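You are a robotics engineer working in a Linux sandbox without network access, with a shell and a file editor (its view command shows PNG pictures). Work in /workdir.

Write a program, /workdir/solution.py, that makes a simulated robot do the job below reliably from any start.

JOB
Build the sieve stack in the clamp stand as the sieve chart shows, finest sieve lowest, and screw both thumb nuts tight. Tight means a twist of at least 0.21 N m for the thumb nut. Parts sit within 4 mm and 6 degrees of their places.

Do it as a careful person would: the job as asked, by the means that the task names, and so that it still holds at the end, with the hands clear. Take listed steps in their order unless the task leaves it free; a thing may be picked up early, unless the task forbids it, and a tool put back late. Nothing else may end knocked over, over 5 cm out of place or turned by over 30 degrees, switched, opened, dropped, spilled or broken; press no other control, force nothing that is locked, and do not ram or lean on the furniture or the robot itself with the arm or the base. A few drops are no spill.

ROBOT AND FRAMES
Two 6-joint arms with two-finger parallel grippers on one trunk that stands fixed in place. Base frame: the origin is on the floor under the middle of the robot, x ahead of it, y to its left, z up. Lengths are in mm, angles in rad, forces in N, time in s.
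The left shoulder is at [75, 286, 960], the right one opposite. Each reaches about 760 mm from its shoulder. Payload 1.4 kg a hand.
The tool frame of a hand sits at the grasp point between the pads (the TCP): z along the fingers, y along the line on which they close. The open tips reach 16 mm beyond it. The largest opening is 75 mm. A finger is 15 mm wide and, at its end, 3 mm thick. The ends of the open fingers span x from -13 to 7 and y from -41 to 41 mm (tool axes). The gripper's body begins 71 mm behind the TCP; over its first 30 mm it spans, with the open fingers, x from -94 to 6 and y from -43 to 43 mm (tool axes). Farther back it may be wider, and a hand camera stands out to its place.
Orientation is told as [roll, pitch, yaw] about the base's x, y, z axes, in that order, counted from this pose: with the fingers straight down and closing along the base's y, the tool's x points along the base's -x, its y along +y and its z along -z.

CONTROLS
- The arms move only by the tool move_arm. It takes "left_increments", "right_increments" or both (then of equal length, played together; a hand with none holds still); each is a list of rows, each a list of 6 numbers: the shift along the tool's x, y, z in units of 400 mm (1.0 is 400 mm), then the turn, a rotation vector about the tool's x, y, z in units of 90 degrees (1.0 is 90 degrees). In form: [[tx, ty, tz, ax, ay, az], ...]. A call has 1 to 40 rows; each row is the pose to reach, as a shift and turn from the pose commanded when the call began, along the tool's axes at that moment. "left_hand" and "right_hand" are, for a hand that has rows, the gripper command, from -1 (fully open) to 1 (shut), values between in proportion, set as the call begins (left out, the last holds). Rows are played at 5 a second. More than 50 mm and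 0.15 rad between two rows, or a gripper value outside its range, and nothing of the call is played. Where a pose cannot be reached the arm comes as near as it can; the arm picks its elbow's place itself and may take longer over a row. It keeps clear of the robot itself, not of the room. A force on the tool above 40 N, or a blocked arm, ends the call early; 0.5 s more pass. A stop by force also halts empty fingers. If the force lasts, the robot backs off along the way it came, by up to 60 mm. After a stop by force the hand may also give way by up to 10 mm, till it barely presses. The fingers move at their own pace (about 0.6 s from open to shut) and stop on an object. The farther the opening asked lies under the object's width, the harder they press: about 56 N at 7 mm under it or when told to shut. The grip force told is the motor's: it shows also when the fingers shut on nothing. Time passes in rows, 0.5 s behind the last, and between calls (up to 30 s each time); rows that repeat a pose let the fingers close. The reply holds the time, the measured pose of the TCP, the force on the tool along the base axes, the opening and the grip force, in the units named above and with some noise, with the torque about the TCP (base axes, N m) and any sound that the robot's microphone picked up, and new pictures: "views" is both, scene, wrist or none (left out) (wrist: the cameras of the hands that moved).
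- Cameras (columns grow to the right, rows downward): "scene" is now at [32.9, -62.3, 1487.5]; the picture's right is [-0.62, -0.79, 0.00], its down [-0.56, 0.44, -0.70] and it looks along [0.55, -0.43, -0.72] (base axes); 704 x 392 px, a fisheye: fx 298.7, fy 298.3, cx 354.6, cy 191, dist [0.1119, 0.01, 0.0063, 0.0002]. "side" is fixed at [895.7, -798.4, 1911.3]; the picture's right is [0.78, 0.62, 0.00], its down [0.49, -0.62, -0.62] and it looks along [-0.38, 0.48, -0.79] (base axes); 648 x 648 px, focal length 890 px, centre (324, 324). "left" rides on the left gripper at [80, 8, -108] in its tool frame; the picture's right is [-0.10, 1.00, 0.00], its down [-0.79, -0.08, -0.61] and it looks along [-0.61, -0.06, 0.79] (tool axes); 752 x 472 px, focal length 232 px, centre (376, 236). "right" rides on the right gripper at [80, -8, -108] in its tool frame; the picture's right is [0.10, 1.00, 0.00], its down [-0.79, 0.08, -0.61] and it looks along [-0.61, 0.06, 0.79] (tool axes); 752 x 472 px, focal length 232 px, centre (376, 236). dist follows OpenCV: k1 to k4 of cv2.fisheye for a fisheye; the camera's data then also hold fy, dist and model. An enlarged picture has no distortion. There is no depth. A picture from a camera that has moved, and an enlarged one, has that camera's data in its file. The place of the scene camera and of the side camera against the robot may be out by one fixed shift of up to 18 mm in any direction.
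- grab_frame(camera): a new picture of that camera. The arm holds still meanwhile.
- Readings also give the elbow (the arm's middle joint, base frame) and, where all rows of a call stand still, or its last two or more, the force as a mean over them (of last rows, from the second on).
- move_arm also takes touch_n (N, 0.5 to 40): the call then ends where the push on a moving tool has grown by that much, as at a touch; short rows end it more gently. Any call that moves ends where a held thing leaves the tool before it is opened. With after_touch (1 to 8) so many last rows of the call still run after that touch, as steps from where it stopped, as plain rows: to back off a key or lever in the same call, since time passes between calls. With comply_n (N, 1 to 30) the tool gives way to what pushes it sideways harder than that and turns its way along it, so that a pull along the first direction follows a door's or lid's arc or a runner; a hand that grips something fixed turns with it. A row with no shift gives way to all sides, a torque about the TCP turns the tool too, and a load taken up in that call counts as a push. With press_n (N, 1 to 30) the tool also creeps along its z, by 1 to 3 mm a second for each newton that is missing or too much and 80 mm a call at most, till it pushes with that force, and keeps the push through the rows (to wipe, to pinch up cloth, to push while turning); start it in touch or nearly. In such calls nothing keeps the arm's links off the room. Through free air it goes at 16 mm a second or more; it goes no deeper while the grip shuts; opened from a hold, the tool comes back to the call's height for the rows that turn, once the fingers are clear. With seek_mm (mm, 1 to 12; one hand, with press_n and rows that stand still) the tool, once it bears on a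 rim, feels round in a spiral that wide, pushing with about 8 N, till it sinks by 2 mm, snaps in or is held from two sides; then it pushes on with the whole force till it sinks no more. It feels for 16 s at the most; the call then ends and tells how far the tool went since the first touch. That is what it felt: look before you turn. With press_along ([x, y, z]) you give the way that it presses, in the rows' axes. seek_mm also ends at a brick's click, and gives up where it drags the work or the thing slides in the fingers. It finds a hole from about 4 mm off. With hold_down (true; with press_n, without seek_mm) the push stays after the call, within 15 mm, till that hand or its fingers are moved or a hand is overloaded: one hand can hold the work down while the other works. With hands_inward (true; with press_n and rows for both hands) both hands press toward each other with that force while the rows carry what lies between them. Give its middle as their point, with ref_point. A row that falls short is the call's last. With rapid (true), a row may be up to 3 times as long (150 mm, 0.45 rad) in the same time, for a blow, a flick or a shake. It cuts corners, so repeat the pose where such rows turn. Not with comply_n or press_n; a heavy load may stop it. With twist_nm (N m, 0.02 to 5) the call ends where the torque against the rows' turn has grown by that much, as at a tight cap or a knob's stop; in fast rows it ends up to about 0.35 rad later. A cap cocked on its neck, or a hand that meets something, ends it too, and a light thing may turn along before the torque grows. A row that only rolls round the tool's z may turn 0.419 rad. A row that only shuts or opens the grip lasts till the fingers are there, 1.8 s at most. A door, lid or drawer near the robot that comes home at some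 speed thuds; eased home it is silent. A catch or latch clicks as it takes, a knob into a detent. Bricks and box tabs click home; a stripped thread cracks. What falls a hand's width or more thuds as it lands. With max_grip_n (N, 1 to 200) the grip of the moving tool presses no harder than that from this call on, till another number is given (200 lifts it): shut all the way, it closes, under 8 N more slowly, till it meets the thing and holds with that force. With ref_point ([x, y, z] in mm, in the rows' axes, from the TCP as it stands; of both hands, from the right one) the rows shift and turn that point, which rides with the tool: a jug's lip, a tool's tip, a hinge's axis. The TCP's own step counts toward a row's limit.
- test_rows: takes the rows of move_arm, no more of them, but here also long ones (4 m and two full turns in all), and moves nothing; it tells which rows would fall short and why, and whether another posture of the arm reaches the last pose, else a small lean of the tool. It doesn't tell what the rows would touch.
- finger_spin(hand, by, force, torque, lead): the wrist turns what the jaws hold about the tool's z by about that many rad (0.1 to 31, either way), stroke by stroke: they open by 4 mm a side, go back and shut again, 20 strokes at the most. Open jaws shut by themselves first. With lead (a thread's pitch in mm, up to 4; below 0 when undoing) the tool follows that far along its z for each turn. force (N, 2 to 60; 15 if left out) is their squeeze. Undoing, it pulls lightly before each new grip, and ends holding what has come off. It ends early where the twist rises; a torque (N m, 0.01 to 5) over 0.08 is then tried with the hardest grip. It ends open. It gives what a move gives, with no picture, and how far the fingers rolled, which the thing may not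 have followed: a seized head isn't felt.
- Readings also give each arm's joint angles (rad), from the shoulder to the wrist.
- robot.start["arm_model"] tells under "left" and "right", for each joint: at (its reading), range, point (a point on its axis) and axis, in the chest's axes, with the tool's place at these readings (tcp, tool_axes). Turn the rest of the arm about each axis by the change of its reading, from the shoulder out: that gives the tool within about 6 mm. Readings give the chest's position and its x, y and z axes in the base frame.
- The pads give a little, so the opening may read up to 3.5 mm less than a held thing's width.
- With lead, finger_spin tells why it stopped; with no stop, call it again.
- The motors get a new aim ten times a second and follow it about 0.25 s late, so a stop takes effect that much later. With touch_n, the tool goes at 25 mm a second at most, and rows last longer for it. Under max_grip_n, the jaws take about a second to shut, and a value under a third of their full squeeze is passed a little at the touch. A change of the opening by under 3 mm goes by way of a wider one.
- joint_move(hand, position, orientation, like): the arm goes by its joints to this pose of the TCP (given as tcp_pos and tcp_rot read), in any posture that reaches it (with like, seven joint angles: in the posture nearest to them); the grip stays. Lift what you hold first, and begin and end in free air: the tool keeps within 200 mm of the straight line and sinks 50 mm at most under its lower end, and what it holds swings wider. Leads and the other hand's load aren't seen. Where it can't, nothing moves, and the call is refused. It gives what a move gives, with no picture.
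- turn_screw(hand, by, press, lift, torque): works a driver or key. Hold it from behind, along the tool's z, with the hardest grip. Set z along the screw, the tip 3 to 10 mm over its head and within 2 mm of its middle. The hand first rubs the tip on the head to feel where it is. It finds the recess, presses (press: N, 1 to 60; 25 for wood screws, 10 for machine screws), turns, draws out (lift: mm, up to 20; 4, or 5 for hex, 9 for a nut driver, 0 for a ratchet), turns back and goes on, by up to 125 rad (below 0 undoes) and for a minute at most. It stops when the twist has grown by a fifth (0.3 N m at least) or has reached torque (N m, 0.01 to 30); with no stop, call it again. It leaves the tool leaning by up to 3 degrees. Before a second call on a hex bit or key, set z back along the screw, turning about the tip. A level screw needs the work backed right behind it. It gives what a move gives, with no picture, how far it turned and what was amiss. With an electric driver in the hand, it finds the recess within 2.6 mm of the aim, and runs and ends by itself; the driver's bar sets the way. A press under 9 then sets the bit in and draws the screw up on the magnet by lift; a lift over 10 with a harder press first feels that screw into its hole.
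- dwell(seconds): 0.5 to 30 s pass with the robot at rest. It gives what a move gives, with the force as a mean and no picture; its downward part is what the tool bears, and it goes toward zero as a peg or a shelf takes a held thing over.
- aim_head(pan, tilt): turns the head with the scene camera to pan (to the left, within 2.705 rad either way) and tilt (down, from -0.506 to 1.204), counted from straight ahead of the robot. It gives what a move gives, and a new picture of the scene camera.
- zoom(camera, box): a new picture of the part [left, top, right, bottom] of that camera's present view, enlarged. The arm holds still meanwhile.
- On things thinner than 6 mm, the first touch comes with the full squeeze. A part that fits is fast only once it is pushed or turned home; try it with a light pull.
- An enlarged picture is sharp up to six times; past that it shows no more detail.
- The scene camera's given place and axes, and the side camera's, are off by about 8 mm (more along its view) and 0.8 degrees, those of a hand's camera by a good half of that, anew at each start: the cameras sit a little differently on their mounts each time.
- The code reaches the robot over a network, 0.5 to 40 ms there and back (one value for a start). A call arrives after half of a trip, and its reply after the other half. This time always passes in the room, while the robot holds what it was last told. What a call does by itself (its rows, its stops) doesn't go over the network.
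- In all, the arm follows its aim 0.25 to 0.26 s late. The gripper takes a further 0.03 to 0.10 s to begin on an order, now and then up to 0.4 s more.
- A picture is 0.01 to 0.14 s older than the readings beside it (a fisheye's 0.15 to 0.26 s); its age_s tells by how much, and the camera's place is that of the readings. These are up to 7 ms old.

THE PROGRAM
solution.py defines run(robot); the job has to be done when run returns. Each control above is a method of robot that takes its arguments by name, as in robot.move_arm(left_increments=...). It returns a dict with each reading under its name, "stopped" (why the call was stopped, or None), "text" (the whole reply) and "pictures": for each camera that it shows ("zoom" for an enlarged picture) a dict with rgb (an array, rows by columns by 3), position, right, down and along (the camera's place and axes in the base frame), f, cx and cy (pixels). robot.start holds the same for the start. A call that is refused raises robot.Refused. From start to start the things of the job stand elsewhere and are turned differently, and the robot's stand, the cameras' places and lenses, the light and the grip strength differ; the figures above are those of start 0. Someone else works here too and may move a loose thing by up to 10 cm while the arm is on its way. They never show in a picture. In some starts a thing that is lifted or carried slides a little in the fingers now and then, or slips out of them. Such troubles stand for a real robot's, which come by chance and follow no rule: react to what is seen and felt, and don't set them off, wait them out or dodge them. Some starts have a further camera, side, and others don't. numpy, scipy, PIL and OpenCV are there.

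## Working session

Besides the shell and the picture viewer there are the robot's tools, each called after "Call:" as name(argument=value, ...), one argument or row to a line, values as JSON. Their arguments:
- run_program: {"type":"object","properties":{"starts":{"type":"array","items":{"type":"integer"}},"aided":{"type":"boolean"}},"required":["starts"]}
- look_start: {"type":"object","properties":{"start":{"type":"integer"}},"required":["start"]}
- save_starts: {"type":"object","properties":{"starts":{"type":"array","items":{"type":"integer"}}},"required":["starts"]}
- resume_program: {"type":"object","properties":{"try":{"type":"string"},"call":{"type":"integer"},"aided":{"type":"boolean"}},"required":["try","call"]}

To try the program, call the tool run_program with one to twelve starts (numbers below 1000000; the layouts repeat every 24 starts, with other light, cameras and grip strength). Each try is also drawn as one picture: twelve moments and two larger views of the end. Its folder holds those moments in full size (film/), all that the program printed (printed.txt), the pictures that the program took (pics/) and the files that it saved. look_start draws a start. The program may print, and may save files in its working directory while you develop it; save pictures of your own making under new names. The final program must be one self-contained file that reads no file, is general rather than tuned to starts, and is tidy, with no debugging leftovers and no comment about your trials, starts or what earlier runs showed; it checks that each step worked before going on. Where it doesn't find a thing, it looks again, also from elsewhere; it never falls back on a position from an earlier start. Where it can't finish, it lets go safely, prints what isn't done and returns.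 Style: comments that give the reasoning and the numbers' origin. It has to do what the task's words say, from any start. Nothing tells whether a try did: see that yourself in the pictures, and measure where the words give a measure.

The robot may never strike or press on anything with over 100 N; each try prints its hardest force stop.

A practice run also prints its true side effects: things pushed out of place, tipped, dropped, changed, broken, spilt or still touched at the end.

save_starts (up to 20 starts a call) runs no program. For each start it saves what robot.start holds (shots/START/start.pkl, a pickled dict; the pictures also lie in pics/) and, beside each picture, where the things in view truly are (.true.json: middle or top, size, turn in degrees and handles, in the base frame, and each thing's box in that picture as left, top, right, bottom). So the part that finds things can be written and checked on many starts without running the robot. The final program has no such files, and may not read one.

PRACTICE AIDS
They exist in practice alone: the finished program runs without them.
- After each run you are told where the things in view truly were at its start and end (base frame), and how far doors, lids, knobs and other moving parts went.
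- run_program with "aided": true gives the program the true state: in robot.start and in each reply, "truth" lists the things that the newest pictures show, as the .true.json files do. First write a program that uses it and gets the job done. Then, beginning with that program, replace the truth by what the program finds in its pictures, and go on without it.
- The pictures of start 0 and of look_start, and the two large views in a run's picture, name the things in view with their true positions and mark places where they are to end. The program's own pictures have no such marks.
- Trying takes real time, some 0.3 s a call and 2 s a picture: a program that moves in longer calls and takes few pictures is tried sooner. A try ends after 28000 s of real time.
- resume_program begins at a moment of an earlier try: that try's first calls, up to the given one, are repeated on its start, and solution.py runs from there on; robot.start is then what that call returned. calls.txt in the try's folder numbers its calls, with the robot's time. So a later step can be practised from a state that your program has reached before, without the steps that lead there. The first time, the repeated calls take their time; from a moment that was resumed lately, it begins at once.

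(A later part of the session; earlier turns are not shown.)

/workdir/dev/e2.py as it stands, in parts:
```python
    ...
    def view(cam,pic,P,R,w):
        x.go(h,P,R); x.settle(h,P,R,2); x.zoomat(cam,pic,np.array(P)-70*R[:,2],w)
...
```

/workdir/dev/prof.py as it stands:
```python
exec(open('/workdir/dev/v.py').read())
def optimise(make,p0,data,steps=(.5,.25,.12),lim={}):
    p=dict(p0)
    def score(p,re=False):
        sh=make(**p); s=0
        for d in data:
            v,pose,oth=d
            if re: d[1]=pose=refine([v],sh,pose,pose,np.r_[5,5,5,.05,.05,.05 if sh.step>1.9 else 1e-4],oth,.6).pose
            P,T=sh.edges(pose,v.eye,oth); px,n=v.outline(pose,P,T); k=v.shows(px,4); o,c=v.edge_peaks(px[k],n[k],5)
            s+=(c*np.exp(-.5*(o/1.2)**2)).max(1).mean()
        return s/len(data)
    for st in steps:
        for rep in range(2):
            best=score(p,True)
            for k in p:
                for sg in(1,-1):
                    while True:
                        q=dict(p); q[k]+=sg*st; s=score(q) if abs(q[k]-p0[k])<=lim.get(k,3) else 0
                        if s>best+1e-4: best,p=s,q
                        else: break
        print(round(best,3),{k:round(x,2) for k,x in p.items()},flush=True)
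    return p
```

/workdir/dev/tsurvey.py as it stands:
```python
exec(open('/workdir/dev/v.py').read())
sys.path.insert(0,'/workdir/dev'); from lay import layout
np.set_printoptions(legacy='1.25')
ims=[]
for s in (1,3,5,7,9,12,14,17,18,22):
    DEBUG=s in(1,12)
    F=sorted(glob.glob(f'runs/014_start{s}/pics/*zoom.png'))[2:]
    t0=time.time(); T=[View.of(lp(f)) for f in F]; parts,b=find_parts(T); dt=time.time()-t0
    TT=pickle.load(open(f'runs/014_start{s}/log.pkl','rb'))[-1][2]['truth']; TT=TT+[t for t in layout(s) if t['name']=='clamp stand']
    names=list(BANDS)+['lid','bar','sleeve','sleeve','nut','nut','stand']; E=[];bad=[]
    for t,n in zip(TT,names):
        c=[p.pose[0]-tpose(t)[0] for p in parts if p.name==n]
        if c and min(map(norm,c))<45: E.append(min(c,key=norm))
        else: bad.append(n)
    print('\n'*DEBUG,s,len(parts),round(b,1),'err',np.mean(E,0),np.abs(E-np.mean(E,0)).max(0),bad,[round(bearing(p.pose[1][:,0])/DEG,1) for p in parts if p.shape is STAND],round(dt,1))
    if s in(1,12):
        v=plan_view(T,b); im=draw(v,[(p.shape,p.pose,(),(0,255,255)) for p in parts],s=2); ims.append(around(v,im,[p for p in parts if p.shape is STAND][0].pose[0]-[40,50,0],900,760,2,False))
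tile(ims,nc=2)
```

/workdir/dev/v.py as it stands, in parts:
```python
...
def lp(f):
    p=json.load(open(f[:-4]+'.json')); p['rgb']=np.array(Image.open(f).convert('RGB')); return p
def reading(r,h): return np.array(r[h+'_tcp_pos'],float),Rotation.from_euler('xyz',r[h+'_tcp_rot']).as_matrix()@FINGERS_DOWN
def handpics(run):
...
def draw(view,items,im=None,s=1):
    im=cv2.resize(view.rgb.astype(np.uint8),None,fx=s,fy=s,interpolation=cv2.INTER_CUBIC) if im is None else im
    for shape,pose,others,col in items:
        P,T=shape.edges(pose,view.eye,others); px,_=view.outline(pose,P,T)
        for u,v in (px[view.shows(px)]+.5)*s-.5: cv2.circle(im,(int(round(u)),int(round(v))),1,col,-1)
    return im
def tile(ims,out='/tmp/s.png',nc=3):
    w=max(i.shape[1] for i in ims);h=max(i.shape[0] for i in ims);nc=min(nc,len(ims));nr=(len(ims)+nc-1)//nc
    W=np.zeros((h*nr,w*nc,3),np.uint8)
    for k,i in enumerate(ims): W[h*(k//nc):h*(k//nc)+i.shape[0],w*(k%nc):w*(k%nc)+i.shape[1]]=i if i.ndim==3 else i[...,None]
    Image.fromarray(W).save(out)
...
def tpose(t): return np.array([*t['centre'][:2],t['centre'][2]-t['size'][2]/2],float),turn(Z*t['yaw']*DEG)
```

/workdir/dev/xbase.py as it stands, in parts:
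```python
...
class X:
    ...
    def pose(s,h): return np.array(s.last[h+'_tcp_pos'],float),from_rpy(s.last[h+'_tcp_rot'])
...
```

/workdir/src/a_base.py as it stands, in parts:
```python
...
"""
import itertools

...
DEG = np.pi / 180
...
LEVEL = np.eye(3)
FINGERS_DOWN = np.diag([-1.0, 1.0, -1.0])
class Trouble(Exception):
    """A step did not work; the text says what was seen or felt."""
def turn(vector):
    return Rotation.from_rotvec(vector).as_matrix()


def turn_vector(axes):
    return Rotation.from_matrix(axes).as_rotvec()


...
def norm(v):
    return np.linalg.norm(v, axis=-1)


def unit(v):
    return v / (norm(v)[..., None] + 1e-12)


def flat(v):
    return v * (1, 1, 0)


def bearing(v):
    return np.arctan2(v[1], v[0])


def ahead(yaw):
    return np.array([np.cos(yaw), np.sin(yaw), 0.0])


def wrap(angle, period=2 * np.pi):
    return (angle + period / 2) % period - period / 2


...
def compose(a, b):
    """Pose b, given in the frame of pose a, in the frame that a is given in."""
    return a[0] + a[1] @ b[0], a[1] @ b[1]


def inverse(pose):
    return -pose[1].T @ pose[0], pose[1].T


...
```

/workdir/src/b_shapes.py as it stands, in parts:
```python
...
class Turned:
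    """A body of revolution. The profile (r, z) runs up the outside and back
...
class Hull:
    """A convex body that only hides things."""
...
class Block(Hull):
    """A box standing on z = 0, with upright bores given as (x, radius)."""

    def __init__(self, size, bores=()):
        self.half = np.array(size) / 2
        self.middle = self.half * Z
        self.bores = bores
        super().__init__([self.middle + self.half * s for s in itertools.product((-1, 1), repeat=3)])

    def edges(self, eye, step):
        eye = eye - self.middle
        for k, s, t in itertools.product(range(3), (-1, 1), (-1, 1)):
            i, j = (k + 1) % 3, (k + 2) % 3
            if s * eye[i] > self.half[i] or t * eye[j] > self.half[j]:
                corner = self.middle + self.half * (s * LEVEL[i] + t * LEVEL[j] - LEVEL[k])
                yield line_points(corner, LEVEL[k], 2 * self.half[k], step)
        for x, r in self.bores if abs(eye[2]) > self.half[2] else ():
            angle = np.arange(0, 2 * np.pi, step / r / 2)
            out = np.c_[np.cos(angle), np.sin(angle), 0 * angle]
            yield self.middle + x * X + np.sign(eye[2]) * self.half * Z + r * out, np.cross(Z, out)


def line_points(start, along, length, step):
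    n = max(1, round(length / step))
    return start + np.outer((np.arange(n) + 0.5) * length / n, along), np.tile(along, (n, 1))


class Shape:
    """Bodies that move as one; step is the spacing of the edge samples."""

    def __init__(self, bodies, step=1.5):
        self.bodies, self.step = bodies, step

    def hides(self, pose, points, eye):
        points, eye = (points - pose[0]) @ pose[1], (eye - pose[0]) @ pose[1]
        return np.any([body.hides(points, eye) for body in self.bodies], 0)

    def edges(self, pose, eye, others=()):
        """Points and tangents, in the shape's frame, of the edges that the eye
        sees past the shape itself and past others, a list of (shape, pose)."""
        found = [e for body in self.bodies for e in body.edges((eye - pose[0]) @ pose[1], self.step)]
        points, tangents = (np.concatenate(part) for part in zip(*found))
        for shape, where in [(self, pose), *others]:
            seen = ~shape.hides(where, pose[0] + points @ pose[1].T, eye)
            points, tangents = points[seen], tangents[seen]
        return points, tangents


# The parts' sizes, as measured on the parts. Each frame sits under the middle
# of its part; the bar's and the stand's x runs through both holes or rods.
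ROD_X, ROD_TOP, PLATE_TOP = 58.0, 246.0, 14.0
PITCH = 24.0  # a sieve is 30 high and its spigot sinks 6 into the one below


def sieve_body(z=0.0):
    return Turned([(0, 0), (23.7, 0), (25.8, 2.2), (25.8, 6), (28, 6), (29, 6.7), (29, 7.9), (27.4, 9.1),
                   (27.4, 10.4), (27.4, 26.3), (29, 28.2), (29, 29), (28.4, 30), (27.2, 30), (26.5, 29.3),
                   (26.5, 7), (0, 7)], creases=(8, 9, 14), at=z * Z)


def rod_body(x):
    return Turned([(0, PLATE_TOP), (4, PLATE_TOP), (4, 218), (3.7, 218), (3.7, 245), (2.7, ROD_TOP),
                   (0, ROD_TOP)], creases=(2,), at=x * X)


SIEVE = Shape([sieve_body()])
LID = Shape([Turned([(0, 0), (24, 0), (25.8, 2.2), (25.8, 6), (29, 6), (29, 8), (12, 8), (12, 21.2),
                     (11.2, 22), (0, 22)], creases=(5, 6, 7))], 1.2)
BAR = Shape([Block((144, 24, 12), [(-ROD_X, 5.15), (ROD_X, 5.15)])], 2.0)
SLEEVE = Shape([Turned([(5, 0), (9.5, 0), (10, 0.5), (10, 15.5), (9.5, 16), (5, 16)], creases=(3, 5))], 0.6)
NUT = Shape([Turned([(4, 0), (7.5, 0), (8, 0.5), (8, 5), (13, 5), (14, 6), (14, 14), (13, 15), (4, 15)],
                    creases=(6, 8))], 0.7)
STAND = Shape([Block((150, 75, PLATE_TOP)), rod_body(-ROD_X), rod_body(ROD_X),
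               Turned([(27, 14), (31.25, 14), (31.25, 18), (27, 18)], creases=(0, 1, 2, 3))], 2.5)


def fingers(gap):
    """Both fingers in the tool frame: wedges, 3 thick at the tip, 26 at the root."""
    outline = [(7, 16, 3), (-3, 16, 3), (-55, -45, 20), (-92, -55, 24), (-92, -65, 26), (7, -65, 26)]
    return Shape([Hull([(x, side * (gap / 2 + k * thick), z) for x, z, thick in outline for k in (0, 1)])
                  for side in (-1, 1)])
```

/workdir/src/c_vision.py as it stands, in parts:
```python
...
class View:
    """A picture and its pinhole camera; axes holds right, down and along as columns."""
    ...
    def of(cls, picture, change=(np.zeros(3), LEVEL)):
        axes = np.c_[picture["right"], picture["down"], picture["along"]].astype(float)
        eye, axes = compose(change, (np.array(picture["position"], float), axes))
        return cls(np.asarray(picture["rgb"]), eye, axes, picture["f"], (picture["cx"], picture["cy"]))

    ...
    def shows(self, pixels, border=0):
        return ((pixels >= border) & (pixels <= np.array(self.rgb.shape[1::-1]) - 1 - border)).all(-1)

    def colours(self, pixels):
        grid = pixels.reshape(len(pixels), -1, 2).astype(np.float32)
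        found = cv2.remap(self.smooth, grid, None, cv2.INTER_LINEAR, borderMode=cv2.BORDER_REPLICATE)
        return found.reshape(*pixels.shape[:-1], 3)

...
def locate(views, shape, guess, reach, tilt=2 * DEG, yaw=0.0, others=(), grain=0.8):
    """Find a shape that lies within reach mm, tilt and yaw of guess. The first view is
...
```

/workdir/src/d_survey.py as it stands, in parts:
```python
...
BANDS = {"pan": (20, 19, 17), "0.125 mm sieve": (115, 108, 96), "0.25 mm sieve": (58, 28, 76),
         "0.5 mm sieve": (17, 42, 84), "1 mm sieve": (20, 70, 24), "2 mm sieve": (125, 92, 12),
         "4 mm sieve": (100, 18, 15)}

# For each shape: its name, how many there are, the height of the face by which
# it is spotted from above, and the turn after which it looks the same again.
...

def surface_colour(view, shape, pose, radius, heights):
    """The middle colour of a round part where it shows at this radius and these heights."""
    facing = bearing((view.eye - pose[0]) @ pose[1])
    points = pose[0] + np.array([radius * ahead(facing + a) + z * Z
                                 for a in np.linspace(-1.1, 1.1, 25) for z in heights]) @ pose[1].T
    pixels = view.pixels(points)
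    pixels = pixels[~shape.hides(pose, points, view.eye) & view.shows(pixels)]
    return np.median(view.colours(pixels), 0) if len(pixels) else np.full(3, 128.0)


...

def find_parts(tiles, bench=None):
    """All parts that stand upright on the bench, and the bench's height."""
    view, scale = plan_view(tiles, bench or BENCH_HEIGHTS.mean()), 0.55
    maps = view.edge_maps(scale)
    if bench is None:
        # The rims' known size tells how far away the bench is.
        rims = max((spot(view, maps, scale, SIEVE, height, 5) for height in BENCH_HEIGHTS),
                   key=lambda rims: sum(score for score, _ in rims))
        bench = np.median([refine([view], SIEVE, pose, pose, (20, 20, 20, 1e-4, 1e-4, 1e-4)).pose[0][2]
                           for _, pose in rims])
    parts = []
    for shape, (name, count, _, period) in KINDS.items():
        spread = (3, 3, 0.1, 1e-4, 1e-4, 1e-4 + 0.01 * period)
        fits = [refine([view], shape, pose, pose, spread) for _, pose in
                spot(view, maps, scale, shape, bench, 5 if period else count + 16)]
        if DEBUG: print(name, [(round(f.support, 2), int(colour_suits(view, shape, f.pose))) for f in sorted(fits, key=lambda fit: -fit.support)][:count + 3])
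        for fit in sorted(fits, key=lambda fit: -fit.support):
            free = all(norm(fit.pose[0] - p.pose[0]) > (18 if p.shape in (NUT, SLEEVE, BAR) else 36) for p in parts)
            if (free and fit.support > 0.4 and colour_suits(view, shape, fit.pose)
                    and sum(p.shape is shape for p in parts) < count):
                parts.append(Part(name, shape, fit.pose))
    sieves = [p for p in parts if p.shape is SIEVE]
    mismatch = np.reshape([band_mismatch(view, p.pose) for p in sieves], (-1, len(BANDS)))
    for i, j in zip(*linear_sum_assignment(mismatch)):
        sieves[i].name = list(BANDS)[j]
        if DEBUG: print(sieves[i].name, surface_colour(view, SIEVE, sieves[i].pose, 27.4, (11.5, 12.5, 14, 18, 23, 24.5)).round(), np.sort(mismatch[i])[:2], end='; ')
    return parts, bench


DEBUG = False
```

View /tmp/s.png

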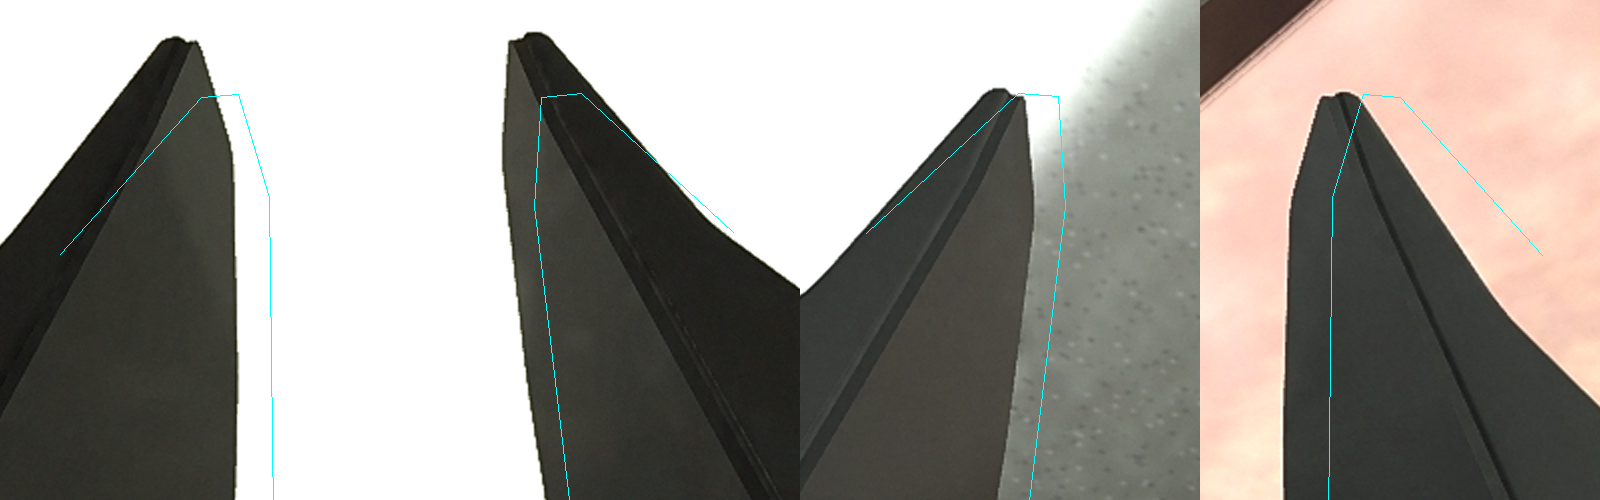

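```bash
cd /workdir; python3 - <<'E'
s=open('src/b_shapes.py').read()
s=s.replace('''def line_points(''','''class Wire:
    """A fixed outline, for a body that is always seen from the same side."""

    def __init__(self, corners):
        self.corners = np.array(corners, float)

    def edges(self, eye, step):
        return [line_points(a, unit(b - a), norm(b - a), step) for a, b in itertools.pairwise(self.corners)]

    def hides(self, points, eye):
        return np.zeros(len(points), bool)


def line_points(''',1)
open('src/b_shapes.py','w').write(s)
s=open('src/d_survey.py').read()
a=s.index('BANDS ='); b=s.index('# For each shape')
s=s[:a]+'''BANDS = {"pan": (10, 8, 6), "0.125 mm sieve": (74, 63, 48), "0.25 mm sieve": (37, 18, 54),
         "0.5 mm sieve": (12, 16, 27), "1 mm sieve": (18, 27, 11), "2 mm sieve": (110, 84, 10),
         "4 mm sieve": (50, 10, 6)}

'''+s[b:]
a=s.index('def surface_colour'); b=s.index('def find_parts')
s=s[:a]+'''def wall_colours(view, shape, pose, radius, heights):
    """Colours of a round part's near wall at this radius and these heights."""
    facing = bearing((view.eye - pose[0]) @ pose[1])
    points = pose[0] + np.array([radius * ahead(facing + a) + z * Z
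                                 for a in np.linspace(-1, 1, 31) for z in heights]) @ pose[1].T
    pixels = view.pixels(points)
    pixels = pixels[~shape.hides(pose, points, view.eye) & view.shows(pixels)]
    return view.colours(pixels) if len(pixels) else np.full((1, 3), 128.0)


def band_colours(view, pose):
    return wall_colours(view, SIEVE, pose, 27.4, (13.5, 15, 17, 19, 21, 22.5))


def band_mismatch(view, pose):
    """How unlike each of the chart's colours a band is. Hue counts more than
    brightness, and only the best quarter counts, as lettering covers much of it."""
    apart = np.log(band_colours(view, pose) + 12)[:, None] - np.log(np.array(list(BANDS.values())) + 12)
    brighter = apart.mean(-1)
    return np.percentile(np.hypot(norm(apart - brighter[..., None]), 0.45 * brighter), 25, axis=0)


def colour_suits(view, shape, pose):
    """Lid and nuts are brass, with far less blue than the bench; sleeves are black."""
    if shape is SLEEVE:
        return np.median(wall_colours(view, shape, pose, 10, (5, 8, 11))) < 70
    if shape in (LID, NUT):
        wall = (12, (12, 15, 18)) if shape is LID else (14, (8, 10, 12))
        red, _, blue = np.median(wall_colours(view, shape, pose, *wall), 0)
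        return blue < 0.42 * red
    return True


'''+s[b:]
s=s.replace("        if DEBUG: print(sieves[i].name, surface_colour(view, SIEVE, sieves[i].pose, 27.4, (11.5, 12.5, 14, 18, 23, 24.5)).round(), np.sort(mismatch[i])[:2], end='; ')\n","")
s=s.replace("fit.support > 0.4 ","fit.support > (0.42 if period else 0.51) ")
open('src/d_survey.py','w').write(s)
E
cat > /tmp/t6.py <<'E'
exec(open('/workdir/dev/prof.py').read())
def tips(a0,a1,z1,a2,xi,zi,zt): return Shape([Wire(np.array([(7,37.5+a2,-12),(7,37.5+a1,z1),(7,37.5+a0,zt),(7,37.5,16),(xi,37.5,16),(-18,37.5,zi)])*(1,s,1)) for s in(-1,1)],.5)
p=dict(a0=2.5,a1=5,z1=-1.5,a2=10,xi=-4,zi=-1,zt=16.5); data=[]
for s in (1,3,5,7,9,12,14,17,18,22):
  for f,h,r,T in handpics(f'014_start{s}'):
    v=View.of(lp(f),inverse(reading(r,h))); fit=locate([v],tips(**p),(np.zeros(3),LEVEL),12,0.5*DEG,.5*DEG,grain=.4); data.append([v,fit.pose,()])
import builtins
_r=refine
def refine(vs,sh,pose,g,spread,oth=(),st=1.2): return _r(vs,sh,pose,(np.zeros(3),LEVEL),np.r_[5,5,5,.006,.006,.006],oth,st)
p=optimise(tips,p,data); refine=_r; E=[]
for v,_,_ in data:
    fit=locate([v],tips(**p),(np.zeros(3),LEVEL),12,0.7*DEG,.7*DEG,grain=.4); E.append(np.r_[fit.pose[0],turn_vector(fit.pose[1])/DEG,fit.support])
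print(np.array(E)[::2]); print(np.mean(E,0),np.std(E,0),np.min(E,0)[-1])
def stand(L,W,ri,ro,hr,rr,rx): return Shape([Block((L,W,14)),*[Turned([(0,14),(rr,14),(rr,218),(0,218)],at=s*rx*X) for s in(-1,1)],Turned([(ri,14),(ro,14),(ro,14+hr),(ri,14+hr)],creases=(0,1,2,3))],2.0)
p=dict(L=150,W=75,ri=27,ro=31.5,hr=4,rr=4,rx=58); data=[]
for f,h,r,T in handpics('011'):
    n=int(f.split('/')[-1][:3])
    if n not in(21,26,36,60,71): continue
    v=View.of(lp(f)); tcp=reading(r,h); oth=[(fingers(r[h+'_finger_gap']),tcp)]+[(SIEVE,tpose(t)) for t in T if t['name'] in('sieve pan','test sieve')]
    g=(np.array([565,-140,775.]),turn(Z*np.pi/2)); t0=time.time(); fit=locate([v],stand(**p),g,6,1*DEG,1*DEG,others=oth,grain=1.2); print(n,fit.pose[0]-g[0],fit.support,time.time()-t0); data.append([v,fit.pose,oth])
p=optimise(stand,p,data,lim=dict(rx=0)); print([d[1][0] for d in data])
tile([draw(v,[(stand(**p),pose,oth,(0,255,255))],s=1.3)[::-1,::-1] for v,pose,oth in data[1:3]])
E
python3 /tmp/t6.py
```

```text
0.883 {'a0': 2.5, 'a1': 5.5, 'z1': -2.0, 'a2': 7.5, 'xi': -4.5, 'zi': 0.5, 'zt': 15.0}
0.909 {'a0': 2.5, 'a1': 5.5, 'z1': -1.75, 'a2': 7.5, 'xi': -4.5, 'zi': 0.75, 'zt': 15.0}
0.914 {'a0': 2.5, 'a1': 5.5, 'z1': -1.63, 'a2': 7.38, 'xi': -4.5, 'zi': 0.87, 'zt': 15.0}
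[[  5.04  -2.37   1.78   0.17   0.09  -0.01   0.95]
 [  4.24   0.57  -5.49   0.06   0.39  -0.01   0.95]
 [  6.41  -1.69  -5.91  -0.15   0.12   0.25   0.95]
 [  7.65  -2.82  -1.73   0.28   0.3   -0.2    0.95]
 [ -5.18  -3.68  -5.08   0.09   0.     0.47   0.94]
 [  3.19  -4.01   1.22   0.14  -0.03   0.32   0.95]
 [ -2.16   1.83  -7.55   0.03  -0.11  -0.26   0.95]
 [  8.28  -0.34 -11.94  -0.24   0.18  -0.11   0.95]
 [ -0.45  -0.22   3.45  -0.15   0.18  -0.14   0.95]
 [ -0.05   2.84  -0.9   -0.3   -0.03   0.13   0.95]]
[ 1.63 -0.37 -1.53 -0.06  0.09 -0.    0.9 ] [4.1  2.78 4.74 0.22 0.14 0.2  0.06] 0.7279864577949234
21 [ 0.46 -1.4  -0.25] 0.6067789814225641 0.25518155097961426
26 [0.15 0.15 0.47] 0.46456181814250624 0.20296573638916016
36 [0.41 1.36 0.62] 0.5081840504162385 0.2026968002319336
60 [-0.22  0.63  1.43] 0.43152119738118444 0.1763603687286377
71 [ 0.8  -0.85  1.46] 0.5057155424983578 0.18618059158325195
0.698 {'L': 149.5, 'W': 75, 'ri': 27, 'ro': 30.5, 'hr': 5.0, 'rr': 4, 'rx': 58}
0.718 {'L': 149.25, 'W': 74.75, 'ri': 27, 'ro': 30.5, 'hr': 5.0, 'rr': 4, 'rx': 58}
0.733 {'L': 149.13, 'W': 74.63, 'ri': 26.76, 'ro': 30.5, 'hr': 5.0, 'rr': 3.88, 'rx': 58}
[array([ 564.88, -141.44,  775.03]), array([ 564.37, -139.9 ,  775.71]), array([ 564.08, -139.23,  776.7 ]), array([ 563.8 , -138.87,  775.7 ]), array([ 564.64, -140.84,  777.22])]
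```

View /tmp/s.png

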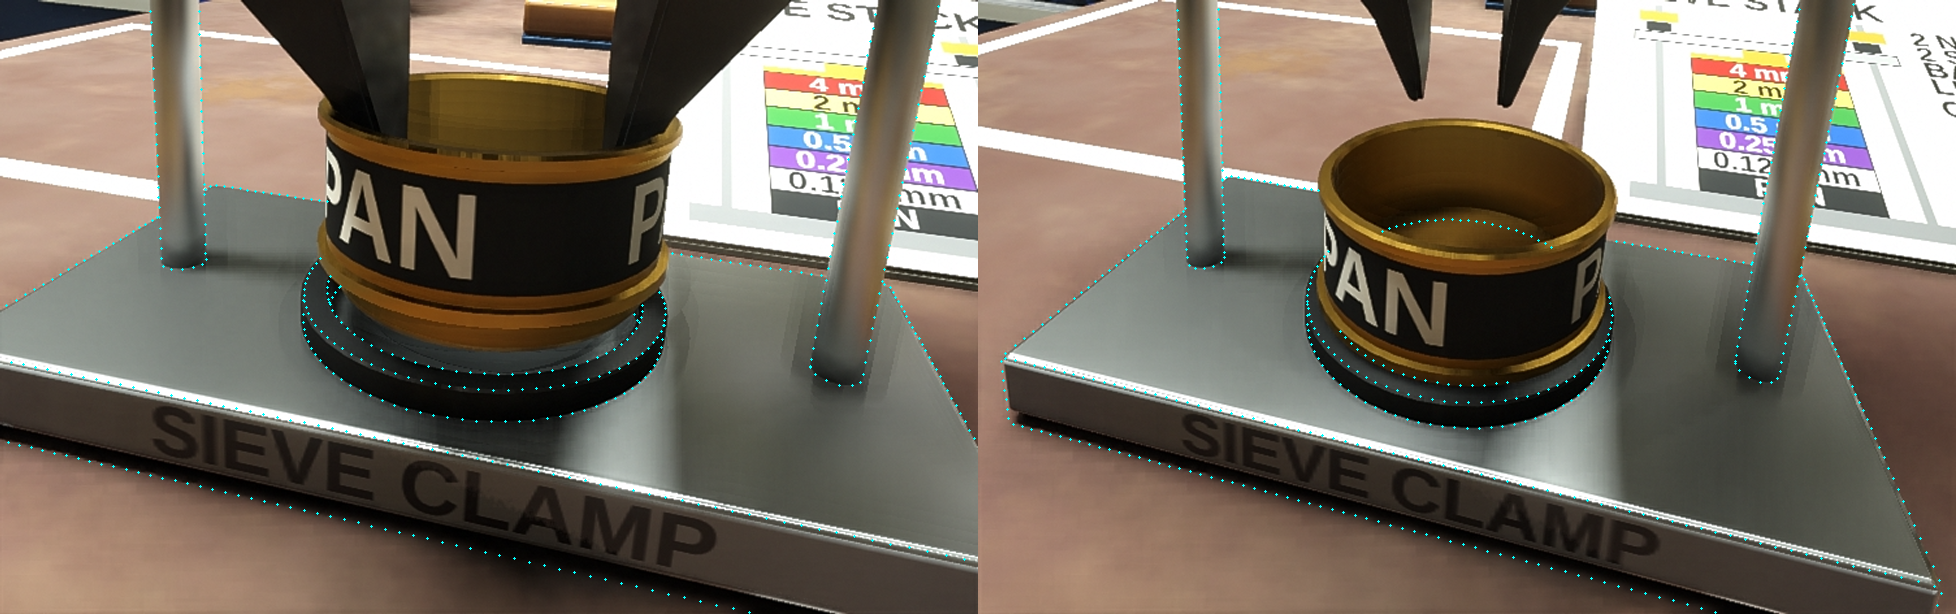

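```bash
cd /workdir
python3 - <<'E'
s=open('src/b_shapes.py').read()
s=s.replace('''    """A box standing on z = 0, with upright bores given as (x, radius)."""

    def __init__(self, size, bores=()):
        self.half = np.array(size) / 2
        self.middle = self.half * Z
''','''    """A box standing on z = foot, with upright bores given as (x, radius)."""

    def __init__(self, size, bores=(), foot=0.0):
        self.half = np.array(size) / 2
        self.middle = (self.half + foot) * Z
''')
a=s.index('class Shape:'); b=s.index('    def hides(self, pose, points, eye)')
s=s[:a]+'''class Shape:
    """Bodies that move as one. step is the spacing of the edge samples, and posts
    are upright cylinders (x, y, radius, height) that cover it, to keep clear of."""

    def __init__(self, bodies, step, posts=()):
        self.bodies, self.step, self.posts = bodies, step, posts

'''+s[b:]
a=s.index("# The parts' sizes")
s=s[:a]+'''# The parts' sizes, as measured on the parts. Each frame sits under the middle
# of its part; the bar's and the stand's x runs through both holes or rods.
ROD_X, ROD_TOP, PLATE_TOP = 58.0, 246.0, 14.0
SPIGOT = 6.0  # how deep a sieve or the lid sits in the sieve below
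PITCH = 30.0 - SPIGOT
LID_SEAT = PLATE_TOP + 7 * PITCH
BAR_SEAT = LID_SEAT + 22
SLEEVE_SEAT = BAR_SEAT + 12
NUT_SEAT = SLEEVE_SEAT + 16
THREAD_START = ROD_TOP - 7  # a nut slides on this far before its thread takes


def sieve_body(z=0.0):
    return Turned([(0, 0), (23.7, 0), (25.8, 2.2), (25.8, 6), (28, 6), (29, 6.7), (29, 7.9), (27.4, 9.1),
                   (27.4, 10.4), (27.4, 26.3), (29, 28.2), (29, 29), (28.4, 30), (27.2, 30), (26.5, 29.3),
                   (26.5, 7), (0, 7)], (8, 9, 14), z * Z)


def lid_body(z=0.0):
    return Turned([(0, 0), (24, 0), (25.8, 2.2), (25.8, 6), (29, 6), (29, 8), (12, 8), (12, 21.2),
                   (11.2, 22), (0, 22)], (5, 6, 7), z * Z)


def bar_body(z=0.0):
    return Block((144, 24, 12), [(-ROD_X, 5.15), (ROD_X, 5.15)], z)


def rod_body(x, foot=PLATE_TOP):
    return Turned([(0, foot), (4, foot), (4, 218), (3.7, 218), (3.7, 245), (2.7, ROD_TOP), (0, ROD_TOP)],
                  (2,), x * X)


PLATE = [Block((149.5, 75, 12), foot=2), Turned([(26.8, 14), (30.5, 14), (30.5, 19), (26.8, 19)], range(4))]
RODS = [rod_body(-ROD_X), rod_body(ROD_X)]
STAND = Shape(PLATE + RODS, 2.5, [(x, y, 29, 19) for x in (-52, 0, 52) for y in (-15, 15)]
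              + [(x, 0, 4, ROD_TOP) for x in (-ROD_X, ROD_X)])
SIEVE = Shape([sieve_body()], 1.5, [(0, 0, 29, 30)])
LID = Shape([lid_body()], 1.2, [(0, 0, 29, 8), (0, 0, 12, 22)])
BAR = Shape([bar_body()], 2.0, [(x, 0, 15, 12) for x in range(-60, 61, 20)])
SLEEVE = Shape([Turned([(5, 0), (9.5, 0), (10, 0.5), (10, 15.5), (9.5, 16), (5, 16)], (3, 5))],
               0.6, [(0, 0, 10, 16)])
NUT = Shape([Turned([(4.2, 0), (7.5, 0), (8, 0.5), (8, 5), (13, 5), (14, 6), (14, 14), (13, 15), (4.2, 15)],
                    (6, 8))], 0.7, [(0, 0, 14, 15)])

# A finger in the tool frame: corners (x, z) of its wedge, and its thickness at each.
FINGER = [(7, 16, 2.5), (-4.5, 16, 2.5), (-55, -45, 20), (-92, -55, 24), (-92, -65, 26), (7, -65, 26)]
# The outline that the fully open fingers show to their own camera.
FINGERTIPS = Shape([Wire(np.array([(7, 44.9, -12), (7, 43, -1.6), (7, 40, 15), (7, 37.5, 16), (-4.5, 37.5, 16),
                                   (-18, 37.5, 0.9)]) * (1, side, 1)) for side in (-1, 1)], 0.5)


def fingers(gap):
    return Shape([Hull([(x, side * (gap / 2 + k * thick), z) for x, z, thick in FINGER for k in (0, 1)])
                  for side in (-1, 1)], 1.0)


'''
open('src/b_shapes.py','w').write(s)
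E
cat > src/e_arm.py <<'E'
# ---------------------------------------------------------------------------
# The arms: reach, clearance, moves and the hand's camera.
# ---------------------------------------------------------------------------

# Link lengths from robot.start["arm_model"]: the first joint's place, then the
# offset to the shoulder, upper arm, cranked forearm, wrist, hand, and the TCP
# beside the hand's axis.
ARM_BASE = np.array([60.0, 300.0, 960.0])
SHOULDER, UPPER_ARM, FOREARM, CRANK = 20.0, 264.0, np.hypot(245, 60), np.arctan2(60, 245)
WRIST, HAND, TCP_ASIDE = 73.95, 166.4, 44.0
JOINT_LIMITS = np.array([(-1.53, 2.06), (0.0, 3.05), (-1.536, 1.536), (-1.536, 1.536), (-2.06, 2.06)])
WIDEST = 75.0


def reach_margin(base, pose):
    """How far, in mm, a pose lies inside the arm's range; a joint's 0.01 rad counts as 1 mm."""
    position, axes = pose
    wrist = position - HAND * axes[:, 2] - TCP_ASIDE * axes[:, 0] - base
    out = unit(flat(wrist))
    across = np.cross(Z, out)
    link = unit(axes[:, 2] - (axes[:, 2] @ across) * across)
    x, z = (wrist - WRIST * link) @ out - SHOULDER, (wrist - WRIST * link)[2]
    bend = np.arccos(np.clip((x * x + z * z - UPPER_ARM ** 2 - FOREARM ** 2) / (2 * UPPER_ARM * FOREARM), -1, 1))
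    lift = np.arctan2(x, z) - np.arctan2(FOREARM * np.sin(bend), UPPER_ARM + FOREARM * np.cos(bend))
    unrolled = np.cross(across, link)
    joints = np.array([lift, bend + CRANK, wrap(np.arctan2(link @ out, link[2]) - lift - bend - CRANK),
                       np.arcsin(np.clip(axes[:, 2] @ across, -1, 1)),
                       np.arctan2(np.cross(unrolled, axes[:, 0]) @ axes[:, 2], unrolled @ axes[:, 0])])
    room = np.minimum(joints - JOINT_LIMITS[:, 0], JOINT_LIMITS[:, 1] - joints).min()
    return min(UPPER_ARM + FOREARM - np.hypot(x, z), 100 * room)


@functools.cache
def hand_balls(side, gap):
    """Balls (x, y, z, radius) in the tool frame that cover the hand; the camera comes first."""
    balls = [(92, 9 * side, -122, 15)] + [(x, side * x / 10, -126, 8) for x in range(0, 80, 12)]
    balls += [(x, y, -86, 15) for x in (-79, -55, -33, -9) for y in (-28, 0, 28)]
    balls += [(-TCP_ASIDE, 0, z, 36) for z in (-125, -155, -185, -215)]
    backs, depths, thicknesses = np.array(FINGER[4:0:-1]).T
    for z in range(-65, 17, 9):
        back, thick = np.interp(z, depths, backs), np.interp(z, depths, thicknesses)
        balls += [(x, s * (gap / 2 + y), z, 0.5) for x in np.linspace(back, 7, int(2.7 - back / 10))
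                  for y in (0, thick) for s in (-1, 1)]
    return np.array(balls)


def posts_of(parts):
    """Upright cylinders (x, y, top, radius) that cover these parts."""
    return np.array([(*(p.pose[0] + p.pose[1] @ (x, y, top)), radius)
                     for p in parts for x, y, radius, top in p.shape.posts]).reshape(-1, 4)


def between(a, b, step=20.0, angle=0.1):
    """Evenly spaced poses after a, up to b."""
    rotation = turn_vector(b[1] @ a[1].T)
    n = int(max(norm(b[0] - a[0]) / step, norm(rotation) / angle)) + 1
    return [(a[0] + (b[0] - a[0]) * k / n, turn(rotation * k / n) @ a[1]) for k in range(1, n + 1)]


def moved(pose, shift):
    return pose[0] + shift, pose[1]


def heading(axes):
    """The yaw of a hand."""
    return bearing(np.cross(axes[:, 1], Z))


class Arm:
    """One arm with its hand and camera. Poses are in the frame in which the parts were
    found; the readings differ from it by offset and skew, which the camera keeps up to date."""

    def __init__(self, robot, name):
        self.robot, self.name = robot, name
        self.side = 1 if name == "left" else -1
        self.base = ARM_BASE * (1, self.side, 1)
        self.offset, self.skew = np.zeros(3), LEVEL
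        self.mount = np.zeros(3), LEVEL
        self.held = self.hold = None  # the part in the hand, and its pose in the tool frame
        self.read(robot.start)
        self.aim = self.reading
        self.opening = WIDEST
        self.camera = View.of(robot.start["pictures"][name], inverse(self.reading))

    def read(self, reply):
        self.reading = (np.array(reply[self.name + "_tcp_pos"], float),
                        Rotation.from_euler("xyz", reply[self.name + "_tcp_rot"]).as_matrix() @ FINGERS_DOWN)
        self.gap = reply[self.name + "_finger_gap"]
        self.torque = reply[self.name + "_wrist_torque"][2]

    @property
    def pose(self):
        return self.reading[0] - self.offset, self.reading[1] @ self.skew

    def as_read(self, pose):
        return pose[0] + self.offset, pose[1] @ self.skew.T

    def reach(self, poses):
        return min(reach_margin(self.base, self.as_read(pose)) for pose in poses)

    def clearances(self, poses, gap, posts, bench, load=None):
        """For each pose, how far the hand and its load (shape, hold) stay from the
        posts, and the camera, which hangs under a tilted hand, from the bench."""
        balls = hand_balls(self.side, round(gap))
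        if load:
            rim = [(*compose(load[1], (x * X + y * Y + radius * ahead(a), LEVEL))[0], 2)
                   for x, y, radius, _ in load[0].posts for a in np.arange(0, 2 * np.pi, 8 / radius)]
            balls = np.r_[balls, rim]
        found = []
        for position, axes in poses:
            at = position + balls[:, :3] @ axes.T
            aside = norm(at[:, None, :2] - posts[:, :2]) - posts[:, 3]
            over = at[:, None, 2] - posts[:, 2]
            apart = np.where((aside > 0) & (over > 0), np.hypot(aside, over), np.maximum(aside, over))
            found.append((apart - balls[:, 3:]).min(initial=at[0, 2] - balls[0, 3] - bench))
        return np.array(found)

    def play(self, aims, opening=None, **options):
        """Command these poses, one a row. Returns why the arm stopped, if it did."""
        if opening is not None:
            self.opening = opening
            options[self.name + "_hand"] = 1 - 2 * opening / WIDEST
        for first in range(0, len(aims), 40):
            steps = [compose(inverse(self.aim), aim) for aim in aims[first:first + 40]]
            options[self.name + "_increments"] = [np.r_[shift / 400, turn_vector(axes) / (90 * DEG)].tolist()
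                                                  for shift, axes in steps]
            reply = self.robot.move_arm(**options)
            self.read(reply)
            short = any("out of reach" in key for key in reply)
            # After a stop the robot takes the pose that it got to as its command.
            self.aim = self.reading if reply["stopped"] or short else aims[first + len(steps) - 1]
            if DEBUG and (short or reply["stopped"]): print("   !!", short, reply["stopped"])
            if reply["stopped"]:
                return reply["stopped"]
        return None

    def move(self, *poses, opening=None, step=25.0):
        """Go through these poses in straight lines, and check that the hand got there."""
        aims = [self.aim]
        for pose in poses:
            aims += between(aims[-1], self.as_read(pose), step, 0.11)
        stopped = self.play(aims[1:] + aims[-1:], opening)
        if stopped or norm(self.pose[0] - poses[-1][0]) > 25:
            raise Trouble(f"the {self.name} arm stopped short ({stopped or 'out of reach'})")

    def set_opening(self, opening, force=200):
        self.play([self.aim] * 3, opening, max_grip_n=force)

    def nudge(self, goal, gain=0.9):
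        """Add what the hand still lacks to its command: the joints stick within 3 or 4 mm."""
        position, axes = self.as_read(goal)
        rotation = turn_vector(axes @ self.reading[1].T)
        aim = self.aim[0] + gain * (position - self.reading[0]), turn(0.5 * rotation) @ self.aim[1]
        stopped = self.play(between(self.aim, aim, 12.0, 0.08) + [aim] * 2)
        if stopped:
            raise Trouble(f"the {self.name} arm stopped short ({stopped})")

    def settle(self, goal, aside=1.0, up=2.0, tries=5):
        """Bring the hand within these distances of goal."""
        for _ in range(tries):
            lack = goal[0] - self.pose[0]
            if norm(lack[:2]) < aside and abs(lack[2]) < up and norm(turn_vector(goal[1] @ self.pose[1].T)) < 1.2 * DEG:
                break
            self.nudge(goal)

    def lower(self, goal, step):
        """Sink to goal in steps, keeping over it. Ends early where the command has gone
        12 mm down with the hand left behind: more than friction explains, and under 15 N."""
        behind = 0.0
        for _ in range(40):
            above = (self.pose[0] - goal[0])[2]
            if above < 0.6 or behind > 12:
                break
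            down = min(step, max(above, 1.5))
            self.nudge(moved(goal, (above - down / 0.9) * Z))
            behind = max(0.0, behind + down - (above - (self.pose[0] - goal[0])[2]))
        if DEBUG: print("   lower", self.pose[0] - goal[0], round(behind, 1), _)

    def route(self, goal, posts, bench):
        """Poses that lead to goal: straight if that is free, else drawn back or lifted on the way."""
        start = self.pose
        load = self.held and (self.held.shape, self.hold)
        gap = max(self.gap, self.opening)

        def drawn(pose, back, up):
            return moved(pose, up * Z - back * unit(flat(pose[0] - self.base)))

        high = max(start[0][2], goal[0][2])
        middle = between(start, goal, norm(goal[0] - start[0]) * 0.6 + 1e-6, 9)[0]
        routes = [[goal], [moved(start, (high - start[0][2]) * Z), moved(goal, (high - goal[0][2]) * Z), goal]]
        for back, up in itertools.product((0, 50, 100, 150, 200, -50), (0, 40, 80)):
            routes += [[drawn(middle, back, up), goal], [drawn(start, back, up), goal], [drawn(goal, back, up), goal],
                       [drawn(start, back, up), drawn(goal, back, up), goal]]
        wanted = min(25, self.clearances([start, goal], gap, posts, bench, load).min() - 2)
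        best, most = None, min(6, wanted - 2)
        for route in routes:
            poses = [p for a, b in itertools.pairwise([start, *route]) for p in between(a, b)]
            if self.reach(poses) > min(3, self.reach([start, goal]) - 1):
                free = self.clearances(poses, gap, posts, bench, load).min()
                if free > most:
                    best, most = route, free
                if free > wanted:
                    break
        if best is None or self.reach([goal]) < 0:
            raise Trouble(f"the {self.name} arm has no free way")
        return best

    def view(self, points, margin):
        """An enlarged picture that shows these points with margin mm around them."""
        to_camera = compose(self.mount, inverse(self.pose))
        points = to_camera[0] + points @ to_camera[1].T
        pixels = self.camera.pixels(points)
        size = np.array(self.camera.rgb.shape[1::-1])
        border = margin * self.camera.f / np.median((points - self.camera.eye) @ self.camera.axes[:, 2])
        low, high = np.maximum(pixels.min(0) - border, 0), np.minimum(pixels.max(0) + border, size)
        half = size / 2 * np.clip(((high - low) / size).max(), 1 / 6, 0.9)
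        middle = np.clip((low + high) / 2, half + 1, size - half - 1)
        box = np.r_[middle - half, middle + half].round().astype(int).tolist()
        picture = self.robot.zoom(camera=self.name, box=box)["pictures"]["zoom"]
        view = View.of(picture)
        # The picture's own camera pose is the freshest reading of the arm.
        self.reading = compose((view.eye, turn(turn_vector(view.axes))), inverse((self.camera.eye, self.camera.axes)))
        self.place_view(view)
        return view

    def place_view(self, view):
        view.eye, view.axes = compose(compose(self.pose, inverse(self.mount)), (self.camera.eye, self.camera.axes))

    def calibrate_camera(self):
        """The camera sits up to 15 mm from where it is told; the open fingertips show where."""
        self.mount = np.zeros(3), LEVEL
        tips = self.pose[0] + np.array([(7, 45, 16), (-18, -45, -12)]) @ self.pose[1].T
        fit = locate([self.view(tips, 20)], FINGERTIPS, self.pose, 20, 0.5 * DEG, 0.5 * DEG, grain=0.5)
        if DEBUG: print("mount", self.name, compose(inverse(self.pose), fit.pose)[0], round(fit.support, 2))
        if fit.support > 0.75:
            self.mount = compose(inverse(self.pose), fit.pose)
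        return fit.support > 0.75

    def in_the_way(self):
        """What rides with the hand and hides things from its camera."""
        load = [(self.held.shape, compose(self.pose, self.hold))] if self.held else []
        return [(fingers(self.gap), self.pose)] + load

    def correct(self, seen, true):
        """Take it that a thing seen at one pose truly has the other: the hand is off by as much."""
        position, axes = compose(compose(true, inverse(seen)), self.pose)
        self.offset, self.skew = self.reading[0] - position, self.reading[1].T @ axes


E
sed -i 's/^import itertools/import functools\nimport itertools/' src/a_base.py
python3 - <<'E'
s=open('/workdir/src/c_vision.py').read()
s=s.replace('''        axes = np.c_[picture["right"], picture["down"], picture["along"]].astype(float)
''','''        axes = turn(turn_vector(np.c_[picture["right"], picture["down"], picture["along"]].astype(float)))
''')
open('/workdir/src/c_vision.py','w').write(s)
s=open('/workdir/src/e_arm.py').read()
s=s.replace("(view.eye, turn(turn_vector(view.axes)))","(view.eye, view.axes)")
open('/workdir/src/e_arm.py','w').write(s)
E
python3 - <<'E'
import pickle,numpy as np
for s in range(0,40,4):
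    d=pickle.load(open(f'/workdir/shots/{s}/start.pkl','rb')); print(s,d['chest position'],d['chest axes'][0],list(d['pictures']),d['pictures']['left']['f'],d['pictures']['left']['rgb'].shape,d['pictures']['scene']['f'],d['pictures']['scene'].get('model'))
L=pickle.load(open('/workdir/runs/011_start0/log.pkl','rb'))
print([list(r) for n,k,r,t in L if n=='zoom'][0])
E
```

```text
0 [0.0, 0.1, 960.0] [1.0, -0.0002, 0.0] ['scene', 'right', 'left', 'side'] 232.1 (472, 752, 3) 298.7 fisheye
4 [-0.1, -0.1, 960.1] [1.0, -0.0002, 0.0] ['scene', 'right', 'left', 'side'] 232.1 (472, 752, 3) 298.7 fisheye
8 [-0.1, 0.1, 960.1] [1.0, -0.0002, 0.0] ['scene', 'right', 'left', 'side'] 232.1 (472, 752, 3) 298.7 fisheye
12 [-0.1, 0.1, 959.8] [1.0, -0.0002, 0.0] ['scene', 'right', 'left', 'side'] 232.1 (472, 752, 3) 298.7 fisheye
16 [-0.1, 0.0, 960.0] [1.0, 0.0, 0.0] ['scene', 'right', 'left', 'side'] 232.1 (472, 752, 3) 298.7 fisheye
20 [0.1, -0.1, 960.0] [1.0, -0.0002, 0.0] ['scene', 'right', 'left', 'side'] 232.1 (472, 752, 3) 298.7 fisheye
24 [0.0, 0.2, 960.3] [1.0, -0.0002, 0.0] ['scene', 'right', 'left', 'side'] 232.1 (472, 752, 3) 298.7 fisheye
28 [-0.0, -0.1, 960.0] [1.0, -0.0002, 0.0] ['scene', 'right', 'left', 'side'] 232.1 (472, 752, 3) 298.7 fisheye
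32 [-0.0, -0.1, 960.0] [1.0, -0.0002, 0.0] ['scene', 'right', 'left', 'side'] 232.1 (472, 752, 3) 298.7 fisheye
36 [-0.1, 0.1, 959.9] [1.0, 0.0, 0.0] ['scene', 'right', 'left', 'side'] 232.1 (472, 752, 3) 298.7 fisheye
['stopped', 'text', '2.28 times; it has an f, cx and cy of its own', 'truth', 'pictures']
```

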